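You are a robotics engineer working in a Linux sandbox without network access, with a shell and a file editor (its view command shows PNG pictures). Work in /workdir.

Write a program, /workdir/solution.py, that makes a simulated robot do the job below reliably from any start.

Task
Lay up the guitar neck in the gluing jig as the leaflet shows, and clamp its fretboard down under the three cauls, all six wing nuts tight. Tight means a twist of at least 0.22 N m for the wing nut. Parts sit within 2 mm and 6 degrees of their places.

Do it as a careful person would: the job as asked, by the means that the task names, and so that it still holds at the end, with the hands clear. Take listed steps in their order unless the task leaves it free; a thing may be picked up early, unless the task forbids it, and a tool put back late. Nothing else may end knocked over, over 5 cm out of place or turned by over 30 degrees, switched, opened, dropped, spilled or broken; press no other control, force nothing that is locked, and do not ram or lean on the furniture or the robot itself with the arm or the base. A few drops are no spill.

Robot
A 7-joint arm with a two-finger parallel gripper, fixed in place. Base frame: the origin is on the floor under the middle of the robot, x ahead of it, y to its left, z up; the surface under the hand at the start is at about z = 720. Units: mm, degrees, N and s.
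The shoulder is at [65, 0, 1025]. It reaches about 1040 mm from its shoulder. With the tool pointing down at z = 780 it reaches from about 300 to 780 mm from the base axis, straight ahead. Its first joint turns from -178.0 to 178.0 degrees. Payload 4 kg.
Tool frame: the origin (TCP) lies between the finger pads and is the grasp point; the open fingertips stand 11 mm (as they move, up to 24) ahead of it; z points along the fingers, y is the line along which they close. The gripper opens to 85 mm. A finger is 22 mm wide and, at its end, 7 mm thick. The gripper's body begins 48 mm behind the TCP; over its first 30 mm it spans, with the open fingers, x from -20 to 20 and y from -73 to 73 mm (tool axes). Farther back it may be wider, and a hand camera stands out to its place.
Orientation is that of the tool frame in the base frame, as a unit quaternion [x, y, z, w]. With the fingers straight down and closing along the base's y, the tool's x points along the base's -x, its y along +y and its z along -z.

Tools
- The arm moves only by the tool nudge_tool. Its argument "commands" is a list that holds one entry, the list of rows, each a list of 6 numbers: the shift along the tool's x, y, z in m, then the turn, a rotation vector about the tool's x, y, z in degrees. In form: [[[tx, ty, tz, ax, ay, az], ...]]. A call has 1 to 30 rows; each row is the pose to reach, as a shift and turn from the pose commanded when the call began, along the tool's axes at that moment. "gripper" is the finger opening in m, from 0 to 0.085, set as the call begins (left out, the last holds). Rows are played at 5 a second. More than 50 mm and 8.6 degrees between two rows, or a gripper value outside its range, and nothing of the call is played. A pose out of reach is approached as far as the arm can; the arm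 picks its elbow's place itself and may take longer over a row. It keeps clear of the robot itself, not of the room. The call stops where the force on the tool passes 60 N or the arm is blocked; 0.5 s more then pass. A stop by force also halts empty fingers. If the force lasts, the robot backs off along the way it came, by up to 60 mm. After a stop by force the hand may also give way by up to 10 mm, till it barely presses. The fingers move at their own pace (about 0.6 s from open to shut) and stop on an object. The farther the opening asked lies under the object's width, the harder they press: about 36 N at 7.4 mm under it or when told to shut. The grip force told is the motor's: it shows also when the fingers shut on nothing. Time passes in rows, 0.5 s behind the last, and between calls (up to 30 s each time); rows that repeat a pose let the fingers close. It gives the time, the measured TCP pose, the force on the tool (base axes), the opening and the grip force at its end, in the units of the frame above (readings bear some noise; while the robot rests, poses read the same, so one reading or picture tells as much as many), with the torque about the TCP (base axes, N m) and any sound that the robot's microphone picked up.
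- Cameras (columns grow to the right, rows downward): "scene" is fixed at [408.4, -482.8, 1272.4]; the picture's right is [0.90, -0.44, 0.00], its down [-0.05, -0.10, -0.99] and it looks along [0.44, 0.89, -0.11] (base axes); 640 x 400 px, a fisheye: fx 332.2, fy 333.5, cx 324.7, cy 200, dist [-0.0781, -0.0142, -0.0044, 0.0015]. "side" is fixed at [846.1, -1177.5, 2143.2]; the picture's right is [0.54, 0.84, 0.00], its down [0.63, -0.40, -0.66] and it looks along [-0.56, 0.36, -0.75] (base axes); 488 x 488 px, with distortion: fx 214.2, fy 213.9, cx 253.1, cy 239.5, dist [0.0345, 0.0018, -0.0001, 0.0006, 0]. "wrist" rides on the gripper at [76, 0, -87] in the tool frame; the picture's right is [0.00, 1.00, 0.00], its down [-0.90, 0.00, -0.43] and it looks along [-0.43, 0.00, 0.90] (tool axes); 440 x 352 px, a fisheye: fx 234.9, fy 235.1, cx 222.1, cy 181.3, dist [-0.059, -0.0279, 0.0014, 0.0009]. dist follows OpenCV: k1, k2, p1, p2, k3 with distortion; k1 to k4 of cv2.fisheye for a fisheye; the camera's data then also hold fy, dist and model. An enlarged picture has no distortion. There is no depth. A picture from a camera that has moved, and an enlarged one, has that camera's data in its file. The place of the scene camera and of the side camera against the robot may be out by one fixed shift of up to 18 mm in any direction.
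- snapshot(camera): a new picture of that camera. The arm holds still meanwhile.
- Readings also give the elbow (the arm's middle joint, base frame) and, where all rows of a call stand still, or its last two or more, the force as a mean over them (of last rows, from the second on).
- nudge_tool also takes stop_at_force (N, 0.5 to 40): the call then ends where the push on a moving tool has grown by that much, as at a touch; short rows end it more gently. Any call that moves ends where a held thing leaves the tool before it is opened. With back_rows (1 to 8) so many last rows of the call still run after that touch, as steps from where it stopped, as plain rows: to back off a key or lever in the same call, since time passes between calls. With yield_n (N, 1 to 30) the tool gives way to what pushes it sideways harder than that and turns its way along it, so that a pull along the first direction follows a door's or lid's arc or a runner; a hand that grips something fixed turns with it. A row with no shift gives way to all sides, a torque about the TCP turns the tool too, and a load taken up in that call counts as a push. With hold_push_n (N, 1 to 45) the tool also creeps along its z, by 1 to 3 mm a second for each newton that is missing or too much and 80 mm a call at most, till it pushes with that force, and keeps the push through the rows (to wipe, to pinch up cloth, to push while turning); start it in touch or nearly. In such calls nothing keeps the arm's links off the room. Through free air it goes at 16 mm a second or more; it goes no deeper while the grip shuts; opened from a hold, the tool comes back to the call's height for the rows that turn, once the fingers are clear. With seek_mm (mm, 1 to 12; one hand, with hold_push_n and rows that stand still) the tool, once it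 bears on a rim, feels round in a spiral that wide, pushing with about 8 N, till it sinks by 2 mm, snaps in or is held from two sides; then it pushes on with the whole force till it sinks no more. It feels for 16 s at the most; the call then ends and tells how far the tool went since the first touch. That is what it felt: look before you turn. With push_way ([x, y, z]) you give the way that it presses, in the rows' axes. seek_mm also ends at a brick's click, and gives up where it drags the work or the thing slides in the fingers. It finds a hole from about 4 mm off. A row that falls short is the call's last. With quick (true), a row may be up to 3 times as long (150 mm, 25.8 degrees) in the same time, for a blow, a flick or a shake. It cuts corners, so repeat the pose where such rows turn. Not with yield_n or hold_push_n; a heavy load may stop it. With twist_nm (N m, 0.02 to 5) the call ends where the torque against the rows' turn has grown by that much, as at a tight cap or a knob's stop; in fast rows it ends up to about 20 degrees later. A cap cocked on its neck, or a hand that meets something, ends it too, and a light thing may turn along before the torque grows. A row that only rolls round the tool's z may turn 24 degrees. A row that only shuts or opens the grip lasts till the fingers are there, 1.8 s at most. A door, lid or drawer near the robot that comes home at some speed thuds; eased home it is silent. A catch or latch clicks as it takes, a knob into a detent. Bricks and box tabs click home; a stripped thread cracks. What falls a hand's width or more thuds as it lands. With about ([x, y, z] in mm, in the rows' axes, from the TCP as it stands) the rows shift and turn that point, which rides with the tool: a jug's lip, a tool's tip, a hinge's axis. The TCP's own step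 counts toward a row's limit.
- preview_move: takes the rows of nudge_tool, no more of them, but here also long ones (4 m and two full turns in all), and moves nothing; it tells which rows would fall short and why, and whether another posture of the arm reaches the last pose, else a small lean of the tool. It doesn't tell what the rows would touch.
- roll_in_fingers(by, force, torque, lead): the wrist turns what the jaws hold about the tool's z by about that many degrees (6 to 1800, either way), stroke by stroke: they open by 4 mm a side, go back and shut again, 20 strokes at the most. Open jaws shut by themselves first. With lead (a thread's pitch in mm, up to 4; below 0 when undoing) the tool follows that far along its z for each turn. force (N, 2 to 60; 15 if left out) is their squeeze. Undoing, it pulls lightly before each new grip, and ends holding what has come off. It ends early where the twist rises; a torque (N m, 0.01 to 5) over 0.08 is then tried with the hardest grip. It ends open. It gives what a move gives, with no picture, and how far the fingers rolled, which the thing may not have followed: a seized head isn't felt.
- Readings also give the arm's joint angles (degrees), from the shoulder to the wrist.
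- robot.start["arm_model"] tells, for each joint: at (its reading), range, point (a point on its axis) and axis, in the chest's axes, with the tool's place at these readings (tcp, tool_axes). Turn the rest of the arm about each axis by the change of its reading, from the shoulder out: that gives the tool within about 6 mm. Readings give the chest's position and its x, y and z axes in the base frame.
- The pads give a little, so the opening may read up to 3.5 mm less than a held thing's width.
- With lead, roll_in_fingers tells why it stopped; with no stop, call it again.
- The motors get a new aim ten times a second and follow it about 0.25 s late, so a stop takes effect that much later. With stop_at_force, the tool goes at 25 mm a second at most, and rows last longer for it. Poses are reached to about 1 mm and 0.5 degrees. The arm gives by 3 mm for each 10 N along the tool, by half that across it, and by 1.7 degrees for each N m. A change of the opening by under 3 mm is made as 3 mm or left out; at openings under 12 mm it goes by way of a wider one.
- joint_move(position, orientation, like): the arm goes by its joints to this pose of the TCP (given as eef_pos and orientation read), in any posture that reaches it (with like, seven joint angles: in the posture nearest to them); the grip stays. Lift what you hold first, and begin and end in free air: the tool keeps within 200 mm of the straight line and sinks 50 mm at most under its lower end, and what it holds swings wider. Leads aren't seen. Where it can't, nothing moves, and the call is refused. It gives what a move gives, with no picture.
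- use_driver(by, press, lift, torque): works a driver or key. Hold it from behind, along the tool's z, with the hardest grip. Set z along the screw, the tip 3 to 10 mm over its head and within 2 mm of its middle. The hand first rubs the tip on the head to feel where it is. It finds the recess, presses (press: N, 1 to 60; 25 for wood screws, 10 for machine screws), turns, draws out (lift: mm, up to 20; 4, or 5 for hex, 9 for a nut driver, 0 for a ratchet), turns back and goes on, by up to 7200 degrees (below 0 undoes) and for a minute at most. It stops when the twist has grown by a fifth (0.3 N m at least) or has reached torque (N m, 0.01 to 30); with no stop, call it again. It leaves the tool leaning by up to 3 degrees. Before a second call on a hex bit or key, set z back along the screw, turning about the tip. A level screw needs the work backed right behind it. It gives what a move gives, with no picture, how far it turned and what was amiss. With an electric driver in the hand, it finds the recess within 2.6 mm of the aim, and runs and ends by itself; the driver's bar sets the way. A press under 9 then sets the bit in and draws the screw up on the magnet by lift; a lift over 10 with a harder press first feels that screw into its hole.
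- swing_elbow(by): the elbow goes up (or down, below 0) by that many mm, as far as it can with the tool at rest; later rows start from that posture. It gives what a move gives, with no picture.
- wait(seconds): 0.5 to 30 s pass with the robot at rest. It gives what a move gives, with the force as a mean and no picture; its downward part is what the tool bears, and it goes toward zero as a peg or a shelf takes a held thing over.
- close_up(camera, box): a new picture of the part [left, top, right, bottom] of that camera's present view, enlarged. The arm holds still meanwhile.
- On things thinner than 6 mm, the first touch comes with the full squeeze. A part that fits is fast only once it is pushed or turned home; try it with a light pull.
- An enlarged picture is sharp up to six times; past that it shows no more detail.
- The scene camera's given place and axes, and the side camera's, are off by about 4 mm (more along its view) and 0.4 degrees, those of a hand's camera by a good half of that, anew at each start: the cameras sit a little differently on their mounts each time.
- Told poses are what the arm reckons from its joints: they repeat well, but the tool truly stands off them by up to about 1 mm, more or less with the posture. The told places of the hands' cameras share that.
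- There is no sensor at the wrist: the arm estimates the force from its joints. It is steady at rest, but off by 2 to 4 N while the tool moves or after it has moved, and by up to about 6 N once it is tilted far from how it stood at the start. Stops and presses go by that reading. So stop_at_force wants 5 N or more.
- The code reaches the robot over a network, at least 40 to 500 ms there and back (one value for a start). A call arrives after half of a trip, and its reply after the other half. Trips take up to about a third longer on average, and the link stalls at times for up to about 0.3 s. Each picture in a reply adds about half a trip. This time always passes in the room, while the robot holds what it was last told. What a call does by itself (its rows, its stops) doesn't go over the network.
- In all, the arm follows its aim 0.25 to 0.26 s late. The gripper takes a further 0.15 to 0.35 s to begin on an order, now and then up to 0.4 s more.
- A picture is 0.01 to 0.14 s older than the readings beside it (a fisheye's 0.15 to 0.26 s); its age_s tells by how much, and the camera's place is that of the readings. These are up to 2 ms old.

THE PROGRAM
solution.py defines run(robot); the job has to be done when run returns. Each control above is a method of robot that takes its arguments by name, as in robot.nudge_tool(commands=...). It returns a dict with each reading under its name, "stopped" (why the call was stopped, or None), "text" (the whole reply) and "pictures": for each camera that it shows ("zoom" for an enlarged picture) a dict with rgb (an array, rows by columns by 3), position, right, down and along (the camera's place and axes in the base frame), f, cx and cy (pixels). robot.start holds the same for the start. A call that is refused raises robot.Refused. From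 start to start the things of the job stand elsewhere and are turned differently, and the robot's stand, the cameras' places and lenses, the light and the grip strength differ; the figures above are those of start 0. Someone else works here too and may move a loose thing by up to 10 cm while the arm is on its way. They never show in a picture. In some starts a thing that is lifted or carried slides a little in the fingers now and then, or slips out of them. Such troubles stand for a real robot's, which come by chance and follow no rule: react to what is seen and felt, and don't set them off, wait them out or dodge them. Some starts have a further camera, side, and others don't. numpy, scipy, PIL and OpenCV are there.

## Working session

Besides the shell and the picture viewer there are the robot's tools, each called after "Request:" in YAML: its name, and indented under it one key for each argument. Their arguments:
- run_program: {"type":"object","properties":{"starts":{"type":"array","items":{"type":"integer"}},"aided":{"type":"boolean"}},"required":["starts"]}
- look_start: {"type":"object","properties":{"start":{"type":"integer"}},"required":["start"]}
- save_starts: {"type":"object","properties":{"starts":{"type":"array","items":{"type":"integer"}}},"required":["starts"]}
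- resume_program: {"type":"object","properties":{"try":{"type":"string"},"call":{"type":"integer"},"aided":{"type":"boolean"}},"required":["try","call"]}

Start 0 reads:
clock: 0.0
eef_pos: [38.9, 458.1, 1001.9]
orientation: [0.0, 1.0, 0.0, 0.0]
wrist_force: [0.0, 0.0, 0.0]
ft_torque: [0.0, 0.0, 0.0]
finger_gap: 85.2
grip_force: 0.1
joint angles: [91.3, 22.6, -1.8, 86.4, 0.7, 71.0, 86.8]
elbow: [61.9, 162.0, 1412.9]
chest position: [0.2, 0.0, 1024.7]
chest axes: [[1.0, -0.0002, 0.0], [0.0002, 1.0, 0.0], [0.0, 0.0, 1.0]]
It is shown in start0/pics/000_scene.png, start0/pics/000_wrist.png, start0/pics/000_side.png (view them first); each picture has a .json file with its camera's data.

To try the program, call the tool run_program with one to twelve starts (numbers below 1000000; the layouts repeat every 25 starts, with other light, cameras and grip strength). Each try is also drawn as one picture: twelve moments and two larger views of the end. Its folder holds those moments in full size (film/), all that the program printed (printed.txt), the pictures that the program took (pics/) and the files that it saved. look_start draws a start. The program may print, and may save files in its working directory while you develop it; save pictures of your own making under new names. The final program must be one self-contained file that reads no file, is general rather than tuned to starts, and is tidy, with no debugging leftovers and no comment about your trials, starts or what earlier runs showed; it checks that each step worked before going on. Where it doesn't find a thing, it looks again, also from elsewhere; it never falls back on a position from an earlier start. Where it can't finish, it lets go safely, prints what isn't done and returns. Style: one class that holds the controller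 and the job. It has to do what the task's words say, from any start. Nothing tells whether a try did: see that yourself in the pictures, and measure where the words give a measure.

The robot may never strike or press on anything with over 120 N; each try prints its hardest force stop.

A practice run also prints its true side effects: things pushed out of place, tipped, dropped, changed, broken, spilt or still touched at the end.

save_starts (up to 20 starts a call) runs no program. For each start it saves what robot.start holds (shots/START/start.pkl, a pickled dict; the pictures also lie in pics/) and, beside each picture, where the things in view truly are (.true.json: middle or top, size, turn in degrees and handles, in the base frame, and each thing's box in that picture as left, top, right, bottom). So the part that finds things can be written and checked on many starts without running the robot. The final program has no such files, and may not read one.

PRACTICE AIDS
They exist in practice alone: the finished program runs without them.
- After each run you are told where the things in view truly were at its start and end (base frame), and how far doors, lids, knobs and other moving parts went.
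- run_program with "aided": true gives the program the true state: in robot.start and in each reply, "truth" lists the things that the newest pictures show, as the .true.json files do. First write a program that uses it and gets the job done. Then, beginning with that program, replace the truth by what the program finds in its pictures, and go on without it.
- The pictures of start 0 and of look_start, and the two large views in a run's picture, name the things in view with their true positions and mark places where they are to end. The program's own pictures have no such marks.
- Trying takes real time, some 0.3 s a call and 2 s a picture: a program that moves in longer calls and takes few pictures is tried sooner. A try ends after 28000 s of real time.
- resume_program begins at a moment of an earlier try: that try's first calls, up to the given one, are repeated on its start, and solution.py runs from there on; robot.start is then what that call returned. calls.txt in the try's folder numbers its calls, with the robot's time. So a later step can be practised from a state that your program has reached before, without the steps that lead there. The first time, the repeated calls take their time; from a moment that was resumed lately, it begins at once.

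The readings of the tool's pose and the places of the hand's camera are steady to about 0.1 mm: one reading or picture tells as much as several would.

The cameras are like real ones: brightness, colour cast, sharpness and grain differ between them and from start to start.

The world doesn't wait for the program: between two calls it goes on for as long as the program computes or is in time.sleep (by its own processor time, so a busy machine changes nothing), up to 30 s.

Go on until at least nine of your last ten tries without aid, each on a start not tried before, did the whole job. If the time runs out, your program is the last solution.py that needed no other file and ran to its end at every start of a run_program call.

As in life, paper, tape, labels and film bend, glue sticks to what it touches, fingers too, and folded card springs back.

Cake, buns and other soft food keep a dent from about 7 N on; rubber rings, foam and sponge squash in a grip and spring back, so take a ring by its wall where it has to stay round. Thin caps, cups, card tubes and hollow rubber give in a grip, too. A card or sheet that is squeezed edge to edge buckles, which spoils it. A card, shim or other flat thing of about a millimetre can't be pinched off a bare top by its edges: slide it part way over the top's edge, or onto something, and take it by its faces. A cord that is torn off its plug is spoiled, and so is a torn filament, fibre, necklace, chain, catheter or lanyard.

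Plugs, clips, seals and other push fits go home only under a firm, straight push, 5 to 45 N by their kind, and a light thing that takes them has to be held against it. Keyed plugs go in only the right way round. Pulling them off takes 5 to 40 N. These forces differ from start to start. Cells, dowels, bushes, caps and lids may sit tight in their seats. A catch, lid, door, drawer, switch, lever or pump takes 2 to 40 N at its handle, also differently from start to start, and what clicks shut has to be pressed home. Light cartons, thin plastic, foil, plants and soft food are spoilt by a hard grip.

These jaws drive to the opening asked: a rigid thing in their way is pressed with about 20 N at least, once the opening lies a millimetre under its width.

```bash
cd /workdir; ls -laR . | head -50; cat start0/pics/*.json; nproc; free -g; python3 -c "import cv2, scipy, numpy; print(cv2.__version__, scipy.__version__, numpy.__version__)"; python3 --version
```

```text
.:
total 16
drwxr-xr-x  4 agent agent 4096 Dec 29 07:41 .
drwxr-xr-x 22 root  root  4096 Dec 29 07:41 ..
drwxr-xr-x  2 agent agent 4096 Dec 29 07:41 pics
drwxr-xr-x  3 agent agent 4096 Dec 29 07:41 start0

./pics:
total 8
drwxr-xr-x 2 agent agent 4096 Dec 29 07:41 .
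drwxr-xr-x 4 agent agent 4096 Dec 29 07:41 ..

./start0:
total 12
drwxr-xr-x 3 agent agent 4096 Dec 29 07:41 .
drwxr-xr-x 4 agent agent 4096 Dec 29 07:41 ..
drwxr-xr-x 2 agent agent 4096 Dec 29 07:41 pics

./start0/pics:
total 992
drwxr-xr-x 2 agent agent   4096 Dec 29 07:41 .
drwxr-xr-x 3 agent agent   4096 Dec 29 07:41 ..
-rw-r--r-- 1 agent agent    273 Jan  1  1970 000_scene.json
-rw-r--r-- 1 agent agent 349147 Jan  1  1970 000_scene.png
-rw-r--r-- 1 agent agent    274 Jan  1  1970 000_side.json
-rw-r--r-- 1 agent agent 403285 Jan  1  1970 000_side.png
-rw-r--r-- 1 agent agent    266 Jan  1  1970 000_wrist.json
-rw-r--r-- 1 agent agent 235383 Jan  1  1970 000_wrist.png
{"position": [408.4, -482.8, 1272.4], "right": [0.8983, -0.4394, 0.0], "down": [-0.0494, -0.101, -0.9937], "along": [0.4366, 0.8926, -0.1124], "f": 332.2, "cx": 324.7, "cy": 200.0, "fy": 333.5, "dist": [-0.0781, -0.0142, -0.0044, 0.0015], "model": "fisheye", "age_s": 0.21}{"position": [846.1, -1177.5, 2143.2], "right": [0.5399, 0.8417, 0.0], "down": [0.629, -0.4034, -0.6645], "along": [-0.5593, 0.3588, -0.7473], "f": 214.2, "cx": 253.1, "cy": 239.5, "fy": 213.9, "dist": [0.0345, 0.0018, -0.0001, 0.0006, 0], "model": "radial", "age_s": 0.031}{"position": [-37.4, 458.8, 1088.4], "right": [0.0013, 1.0, 0.0004], "down": [0.903, -0.0013, 0.4295], "along": [0.4295, -0.0002, -0.903], "f": 234.9, "cx": 222.1, "cy": 181.3, "fy": 235.1, "dist": [-0.059, -0.0279, 0.0014, 0.0009], "model": "fisheye", "age_s": 0.2}2
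               total        used        free      shared  buff/cache   available
Mem:               3           0           3           0           0           3
Swap:              0           0           0
4.12.0 1.16.1 2.3.5
Python 3.13.15
```

View /workdir/start0/pics/000_scene.png

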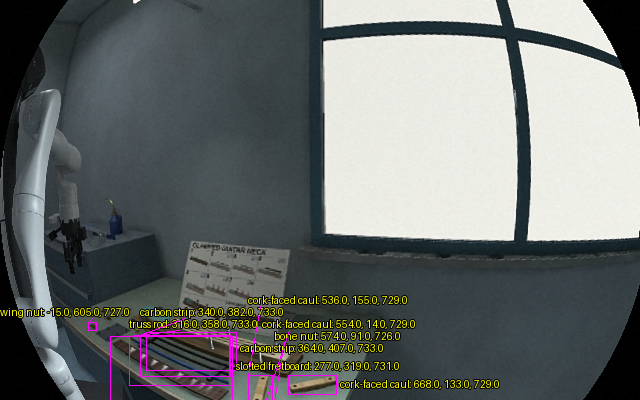

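View /workdir/start0/pics/000_wrist.png

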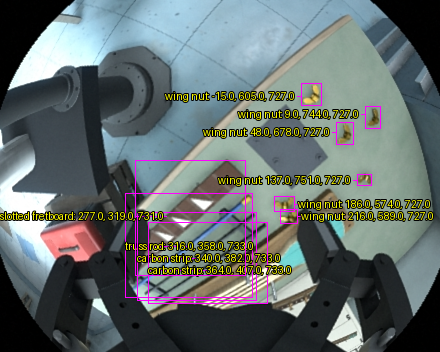

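View /workdir/start0/pics/000_side.png

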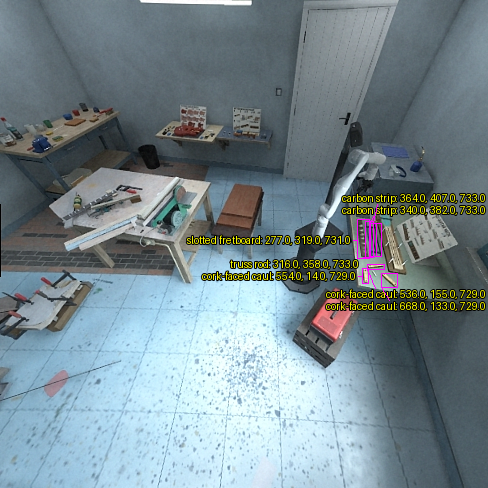

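Request:
save_starts:
  starts: [0,1,2,3,4,5,6,7,8,9,10,11]

```text
shots/0: start.pkl, pics/000_scene.true.json, pics/000_wrist.true.json, pics/000_side.true.json
shots/1: start.pkl, pics/000_scene.true.json, pics/000_wrist.true.json, pics/000_side.true.json
shots/2: start.pkl, pics/000_scene.true.json, pics/000_wrist.true.json, pics/000_side.true.json
shots/3: start.pkl, pics/000_scene.true.json, pics/000_wrist.true.json, pics/000_side.true.json
shots/4: start.pkl, pics/000_scene.true.json, pics/000_wrist.true.json, pics/000_side.true.json
shots/5: start.pkl, pics/000_scene.true.json, pics/000_wrist.true.json, pics/000_side.true.json
shots/6: start.pkl, pics/000_scene.true.json, pics/000_wrist.true.json, pics/000_side.true.json
shots/7: start.pkl, pics/000_scene.true.json, pics/000_wrist.true.json, pics/000_side.true.json
shots/8: start.pkl, pics/000_scene.true.json, pics/000_wrist.true.json, pics/000_side.true.json
shots/9: start.pkl, pics/000_scene.true.json, pics/000_wrist.true.json, pics/000_side.true.json
shots/10: start.pkl, pics/000_scene.true.json, pics/000_wrist.true.json, pics/000_side.true.json
shots/11: start.pkl, pics/000_scene.true.json, pics/000_wrist.true.json, pics/000_side.true.json
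```

Request:
look_start:
  start: 1

```text
clock: 0.0
eef_pos: [441.9, 157.6, 1059.2]
orientation: [0.003, 1.0, 0.0, 0.001]
wrist_force: [0.0, 0.0, 0.0]
ft_torque: [0.0, 0.0, 0.0]
finger_gap: 85.0
grip_force: 0.1
joint angles: [-11.8, 20.7, -48.7, 86.1, 15.7, 80.1, 142.1]
elbow: [199.9, -36.8, 1420.0]
chest position: [-0.0, -0.0, 1024.8]
chest axes: [[1.0, -0.0002, 0.0], [0.0002, 1.0, 0.0], [0.0, 0.0, 1.0]]
pictures: runs/002_start1/pics/000_scene.png, runs/002_start1/pics/000_wrist.png, runs/002_start1/pics/000_side.png
```

```bash
cd /workdir; ls shots/0 shots/0/pics runs runs/*; for f in shots/0/pics/*.true.json; do echo $f; cat $f; echo; done; python3 -c "
import pickle
d=pickle.load(open('shots/0/start.pkl','rb'))
for k,v in d.items():
    if k=='pictures':
        for c,p in v.items(): print(c,{a:(b if a!='rgb' else b.shape) for a,b in p.items()})
    else: print(k,repr(v))
"
```

```text
runs:
002_start1

runs/002_start1:
pics

shots/0:
pics
start.pkl

shots/0/pics:
000_scene.json
000_scene.png
000_scene.true.json
000_side.json
000_side.png
000_side.true.json
000_wrist.json
000_wrist.png
000_wrist.true.json
shots/0/pics/000_scene.true.json
{"time_s": 0.0, "things": [{"name": "truss rod", "centre": [316.0, 358.0, 733.0], "size": [420.0, 9.0, 9.0], "yaw": -45.0, "tilt": 0, "foot_top_z": [728.0, 737.0], "box": [129, 336, 229, 385]}, {"name": "carbon strip", "centre": [340.0, 382.0, 733.0], "size": [380.0, 5.0, 9.0], "yaw": -45.0, "tilt": 0, "foot_top_z": [728.0, 737.0], "box": [140, 335, 230, 376]}, {"name": "carbon strip", "centre": [364.0, 407.0, 733.0], "size": [380.0, 5.0, 9.0], "yaw": -45.0, "tilt": 0, "foot_top_z": [728.0, 737.0], "box": [146, 332, 236, 370]}, {"name": "slotted fretboard", "centre": [277.0, 319.0, 731.0], "size": [458.0, 56.0, 6.0], "yaw":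 -45.0, "tilt": 0, "foot_top_z": [728.0, 734.0], "box": [110, 336, 232, 405]}, {"name": "bone nut", "centre": [574.0, 91.0, 726.0], "size": [6.0, 44.0, 12.0], "yaw": -114.0, "tilt": 0, "foot_top_z": [720.0, 732.0], "box": [274, 401, 294, 407]}, {"name": "cork-faced caul", "centre": [554.0, 14.0, 729.0], "size": [22.0, 118.0, 19.0], "yaw": 42.0, "tilt": 0, "foot_top_z": [720.0, 739.0], "box": [262, 411, 316, 435]}, {"name": "cork-faced caul", "centre": [536.0, 155.0, 729.0], "size": [22.0, 118.0, 19.0], "yaw": -26.0, "tilt": 0, "foot_top_z": [720.0, 739.0], "box": [248, 375, 272, 408]}, {"name": "cork-faced caul", "centre": [668.0, 133.0, 729.0], "size": [22.0, 118.0, 19.0], "yaw": 85.0, "tilt": 0, "foot_top_z": [720.0, 739.0], "box": [288, 375, 336, 394]}, {"name": "wing nut", "centre": [216.0, 589.0, 727.0], "size": [38.0, 15.0, 20.0], "yaw": -43.0, "tilt": 90, "foot_top_z": [714.0, 740.0]}, {"name": "wing nut", "centre": [186.0, 574.0, 727.0], "size": [38.0, 15.0, 20.0], "yaw": -74.0, "tilt": 90, "foot_top_z": [720.0, 735.0]}, {"name": "wing nut", "centre": [9.0, 744.0, 727.0], "size": [38.0, 15.0, 20.0], "yaw": -24.0, "tilt": 90, "foot_top_z": [720.0, 735.0]}, {"name": "wing nut", "centre": [48.0, 678.0, 727.0], "size": [38.0, 15.0, 20.0], "yaw": -17.0, "tilt": 90, "foot_top_z": [720.0, 735.0]}, {"name": "wing nut", "centre": [-15.0, 605.0, 727.0], "size": [38.0, 15.0, 20.0], "yaw": -32.0, "tilt": 90, "foot_top_z": [720.0, 735.0], "box": [88, 322, 96, 330]}, {"name": "wing nut", "centre": [137.0, 751.0, 727.0], "size": [38.0, 15.0, 20.0], "yaw": 84.0, "tilt": 90, "foot_top_z": [720.0, 735.0]}]}
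shots/0/pics/000_side.true.json
{"time_s": 0.0, "things": [{"name": "truss rod", "centre": [316.0, 358.0, 733.0], "size": [420.0, 9.0, 9.0], "yaw": -45.0, "tilt": 0, "foot_top_z": [728.0, 737.0], "box": [365, 221, 373, 257]}, {"name": "carbon strip", "centre": [340.0, 382.0, 733.0], "size": [380.0, 5.0, 9.0], "yaw": -45.0, "tilt": 0, "foot_top_z": [728.0, 737.0], "box": [370, 223, 376, 256]}, {"name": "carbon strip", "centre": [364.0, 407.0, 733.0], "size": [380.0, 5.0, 9.0], "yaw": -45.0, "tilt": 0, "foot_top_z": [728.0, 737.0], "box": [373, 223, 381, 256]}, {"name": "slotted fretboard", "centre": [277.0, 319.0, 731.0], "size": [458.0, 56.0, 6.0], "yaw": -45.0, "tilt": 0, "foot_top_z": [728.0, 734.0], "box": [357, 219, 369, 258]}, {"name": "bone nut", "centre": [574.0, 91.0, 726.0], "size": [6.0, 44.0, 12.0], "yaw": -114.0, "tilt": 0, "foot_top_z": [720.0, 732.0]}, {"name": "cork-faced caul", "centre": [554.0, 14.0, 729.0], "size": [22.0, 118.0, 19.0], "yaw": 42.0, "tilt": 0, "foot_top_z": [720.0, 739.0], "box": [362, 268, 368, 283]}, {"name": "cork-faced caul", "centre": [536.0, 155.0, 729.0], "size": [22.0, 118.0, 19.0], "yaw": -26.0, "tilt": 0, "foot_top_z": [720.0, 739.0], "box": [367, 264, 384, 269]}, {"name": "cork-faced caul", "centre": [668.0, 133.0, 729.0], "size": [22.0, 118.0, 19.0], "yaw": 85.0, "tilt": 0, "foot_top_z": [720.0, 739.0], "box": [381, 273, 397, 287]}, {"name": "wing nut", "centre": [216.0, 589.0, 727.0], "size": [38.0, 15.0, 20.0], "yaw": -43.0, "tilt": 90, "foot_top_z": [714.0, 740.0]}, {"name": "wing nut", "centre": [186.0, 574.0, 727.0], "size": [38.0, 15.0, 20.0], "yaw": -74.0, "tilt": 90, "foot_top_z": [720.0, 735.0]}, {"name": "wing nut", "centre": [9.0, 744.0, 727.0], "size": [38.0, 15.0, 20.0], "yaw": -24.0, "tilt": 90, "foot_top_z": [720.0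, 735.0]}, {"name": "wing nut", "centre": [48.0, 678.0, 727.0], "size": [38.0, 15.0, 20.0], "yaw": -17.0, "tilt": 90, "foot_top_z": [720.0, 735.0]}, {"name": "wing nut", "centre": [-15.0, 605.0, 727.0], "size": [38.0, 15.0, 20.0], "yaw": -32.0, "tilt": 90, "foot_top_z": [720.0, 735.0]}, {"name": "wing nut", "centre": [137.0, 751.0, 727.0], "size": [38.0, 15.0, 20.0], "yaw": 84.0, "tilt": 90, "foot_top_z": [720.0, 735.0]}]}
shots/0/pics/000_wrist.true.json
{"time_s": 0.0, "things": [{"name": "truss rod", "centre": [316.0, 358.0, 733.0], "size": [420.0, 9.0, 9.0], "yaw": -45.0, "tilt": 0, "foot_top_z": [728.0, 737.0], "box": [125, 193, 252, 297]}, {"name": "carbon strip", "centre": [340.0, 382.0, 733.0], "size": [380.0, 5.0, 9.0], "yaw": -45.0, "tilt": 0, "foot_top_z": [728.0, 737.0], "box": [137, 212, 256, 300]}, {"name": "carbon strip", "centre": [364.0, 407.0, 733.0], "size": [380.0, 5.0, 9.0], "yaw": -45.0, "tilt": 0, "foot_top_z": [728.0, 737.0], "box": [148, 222, 267, 303]}, {"name": "slotted fretboard", "centre": [277.0, 319.0, 731.0], "size": [458.0, 56.0, 6.0], "yaw": -45.0, "tilt": 0, "foot_top_z": [728.0, 734.0], "box": [135, 160, 245, 275]}, {"name": "bone nut", "centre": [574.0, 91.0, 726.0], "size": [6.0, 44.0, 12.0], "yaw": -114.0, "tilt": 0, "foot_top_z": [720.0, 732.0]}, {"name": "cork-faced caul", "centre": [554.0, 14.0, 729.0], "size": [22.0, 118.0, 19.0], "yaw": 42.0, "tilt": 0, "foot_top_z": [720.0, 739.0]}, {"name": "cork-faced caul", "centre": [536.0, 155.0, 729.0], "size": [22.0, 118.0, 19.0], "yaw": -26.0, "tilt": 0, "foot_top_z": [720.0, 739.0]}, {"name": "cork-faced caul", "centre": [668.0, 133.0, 729.0], "size": [22.0, 118.0, 19.0], "yaw": 85.0, "tilt": 0, "foot_top_z": [720.0, 739.0]}, {"name": "wing nut", "centre": [216.0, 589.0, 727.0], "size":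 [38.0, 15.0, 20.0], "yaw": -43.0, "tilt": 90, "foot_top_z": [714.0, 740.0], "box": [280, 209, 297, 223]}, {"name": "wing nut", "centre": [186.0, 574.0, 727.0], "size": [38.0, 15.0, 20.0], "yaw": -74.0, "tilt": 90, "foot_top_z": [720.0, 735.0], "box": [274, 196, 294, 211]}, {"name": "wing nut", "centre": [9.0, 744.0, 727.0], "size": [38.0, 15.0, 20.0], "yaw": -24.0, "tilt": 90, "foot_top_z": [720.0, 735.0], "box": [365, 106, 380, 128]}, {"name": "wing nut", "centre": [48.0, 678.0, 727.0], "size": [38.0, 15.0, 20.0], "yaw": -17.0, "tilt": 90, "foot_top_z": [720.0, 735.0], "box": [336, 122, 353, 144]}, {"name": "wing nut", "centre": [-15.0, 605.0, 727.0], "size": [38.0, 15.0, 20.0], "yaw": -32.0, "tilt": 90, "foot_top_z": [720.0, 735.0], "box": [301, 83, 321, 105]}, {"name": "wing nut", "centre": [137.0, 751.0, 727.0], "size": [38.0, 15.0, 20.0], "yaw": 84.0, "tilt": 90, "foot_top_z": [720.0, 735.0], "box": [357, 174, 371, 185]}]}
stopped None
text 'clock: 0.0\neef_pos: [38.9, 458.1, 1001.9]\norientation: [0.0, 1.0, 0.0, 0.0]\nwrist_force: [0.0, 0.0, 0.0]\nft_torque: [0.0, 0.0, 0.0]\nfinger_gap: 85.2\ngrip_force: 0.1\njoint angles: [91.3, 22.6, -1.8, 86.4, 0.7, 71.0, 86.8]\nelbow: [61.9, 162.0, 1412.9]\nchest position: [0.2, 0.0, 1024.7]\nchest axes: [[1.0, -0.0002, 0.0], [0.0002, 1.0, 0.0], [0.0, 0.0, 1.0]]'
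clock 0.0
eef_pos [38.9, 458.1, 1001.9]
orientation [0.0, 1.0, 0.0, 0.0]
wrist_force [0.0, 0.0, 0.0]
ft_torque [0.0, 0.0, 0.0]
finger_gap 85.2
grip_force 0.1
joint angles [91.3, 22.6, -1.8, 86.4, 0.7, 71.0, 86.8]
elbow [61.9, 162.0, 1412.9]
chest position [0.2, 0.0, 1024.7]
chest axes [[1.0, -0.0002, 0.0], [0.0002, 1.0, 0.0], [0.0, 0.0, 1.0]]
scene {'position': array([ 408.4, -482.8, 1272.4]), 'right': array([ 0.8983, -0.4394,  0.    ]), 'down': array([-0.0494, -0.101 , -0.9937]), 'along': array([ 0.4366,  0.8926, -0.1124]), 'f': 332.2, 'cx': 324.7, 'cy': 200.0, 'fy': 333.5, 'dist': array([-0.0781, -0.0142, -0.0044,  0.0015]), 'model': 'fisheye', 'age_s': 0.21, 'rgb': (400, 640, 3)}
wrist {'position': array([ -37.4,  458.8, 1088.4]), 'right': array([1.3e-03, 1.0e+00, 4.0e-04]), 'down': array([ 0.903 , -0.0013,  0.4295]), 'along': array([ 4.295e-01, -2.000e-04, -9.030e-01]), 'f': 234.9, 'cx': 222.1, 'cy': 181.3, 'fy': 235.1, 'dist': array([-0.059 , -0.0279,  0.0014,  0.0009]), 'model': 'fisheye', 'age_s': 0.2, 'rgb': (352, 440, 3)}
side {'position': array([  846.1, -1177.5,  2143.2]), 'right': array([0.5399, 0.8417, 0.    ]), 'down': array([ 0.629 , -0.4034, -0.6645]), 'along': array([-0.5593,  0.3588, -0.7473]), 'f': 214.2, 'cx': 253.1, 'cy': 239.5, 'fy': 213.9, 'dist': array([ 0.0345,  0.0018, -0.0001,  0.0006,  0.    ]), 'model': 'radial', 'age_s': 0.031, 'rgb': (488, 488, 3)}
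arm_model {'at': [91.32, 22.61, -1.75, 86.37, 0.72, 71.01, 86.82], 'range': [[-175.0, 175.0], [-126.0, 126.0], [-175.0, 175.0], [2.0, 145.0], [-175.0, 175.0], [-117.0, 117.0], [-175.0, 175.0]], 'point': [[60.0, 0.0, -128.4], [65.4, 0.1, 0.0], [69.9, 81.1, 194.2], [61.7, 161.7, 388.5], [44.4, 358.2, 320.8], [38.7, 458.2, 286.4], [38.6, 458.2, 118.9]], 'axis': [[0.0, 0.0, 1.0], [-0.9997, -0.023, 0.0], [0.0088, -0.3844, -0.9231], [-0.9986, -0.0512, 0.0118], [0.0522, -0.9442, 0.3251], [-0.9985, -0.0553, -0.0002], [-0.0002, -0.0003, 1.0]], 'slides': [False, False, False, False, False, False, False], 'tcp': [38.6, 458.3, -23.1], 'tool_axes': [[-1.0, 0.0002, -0.0002], [0.0002, 1.0, 0.0003], [0.0002, 0.0003, -1.0]]}
```

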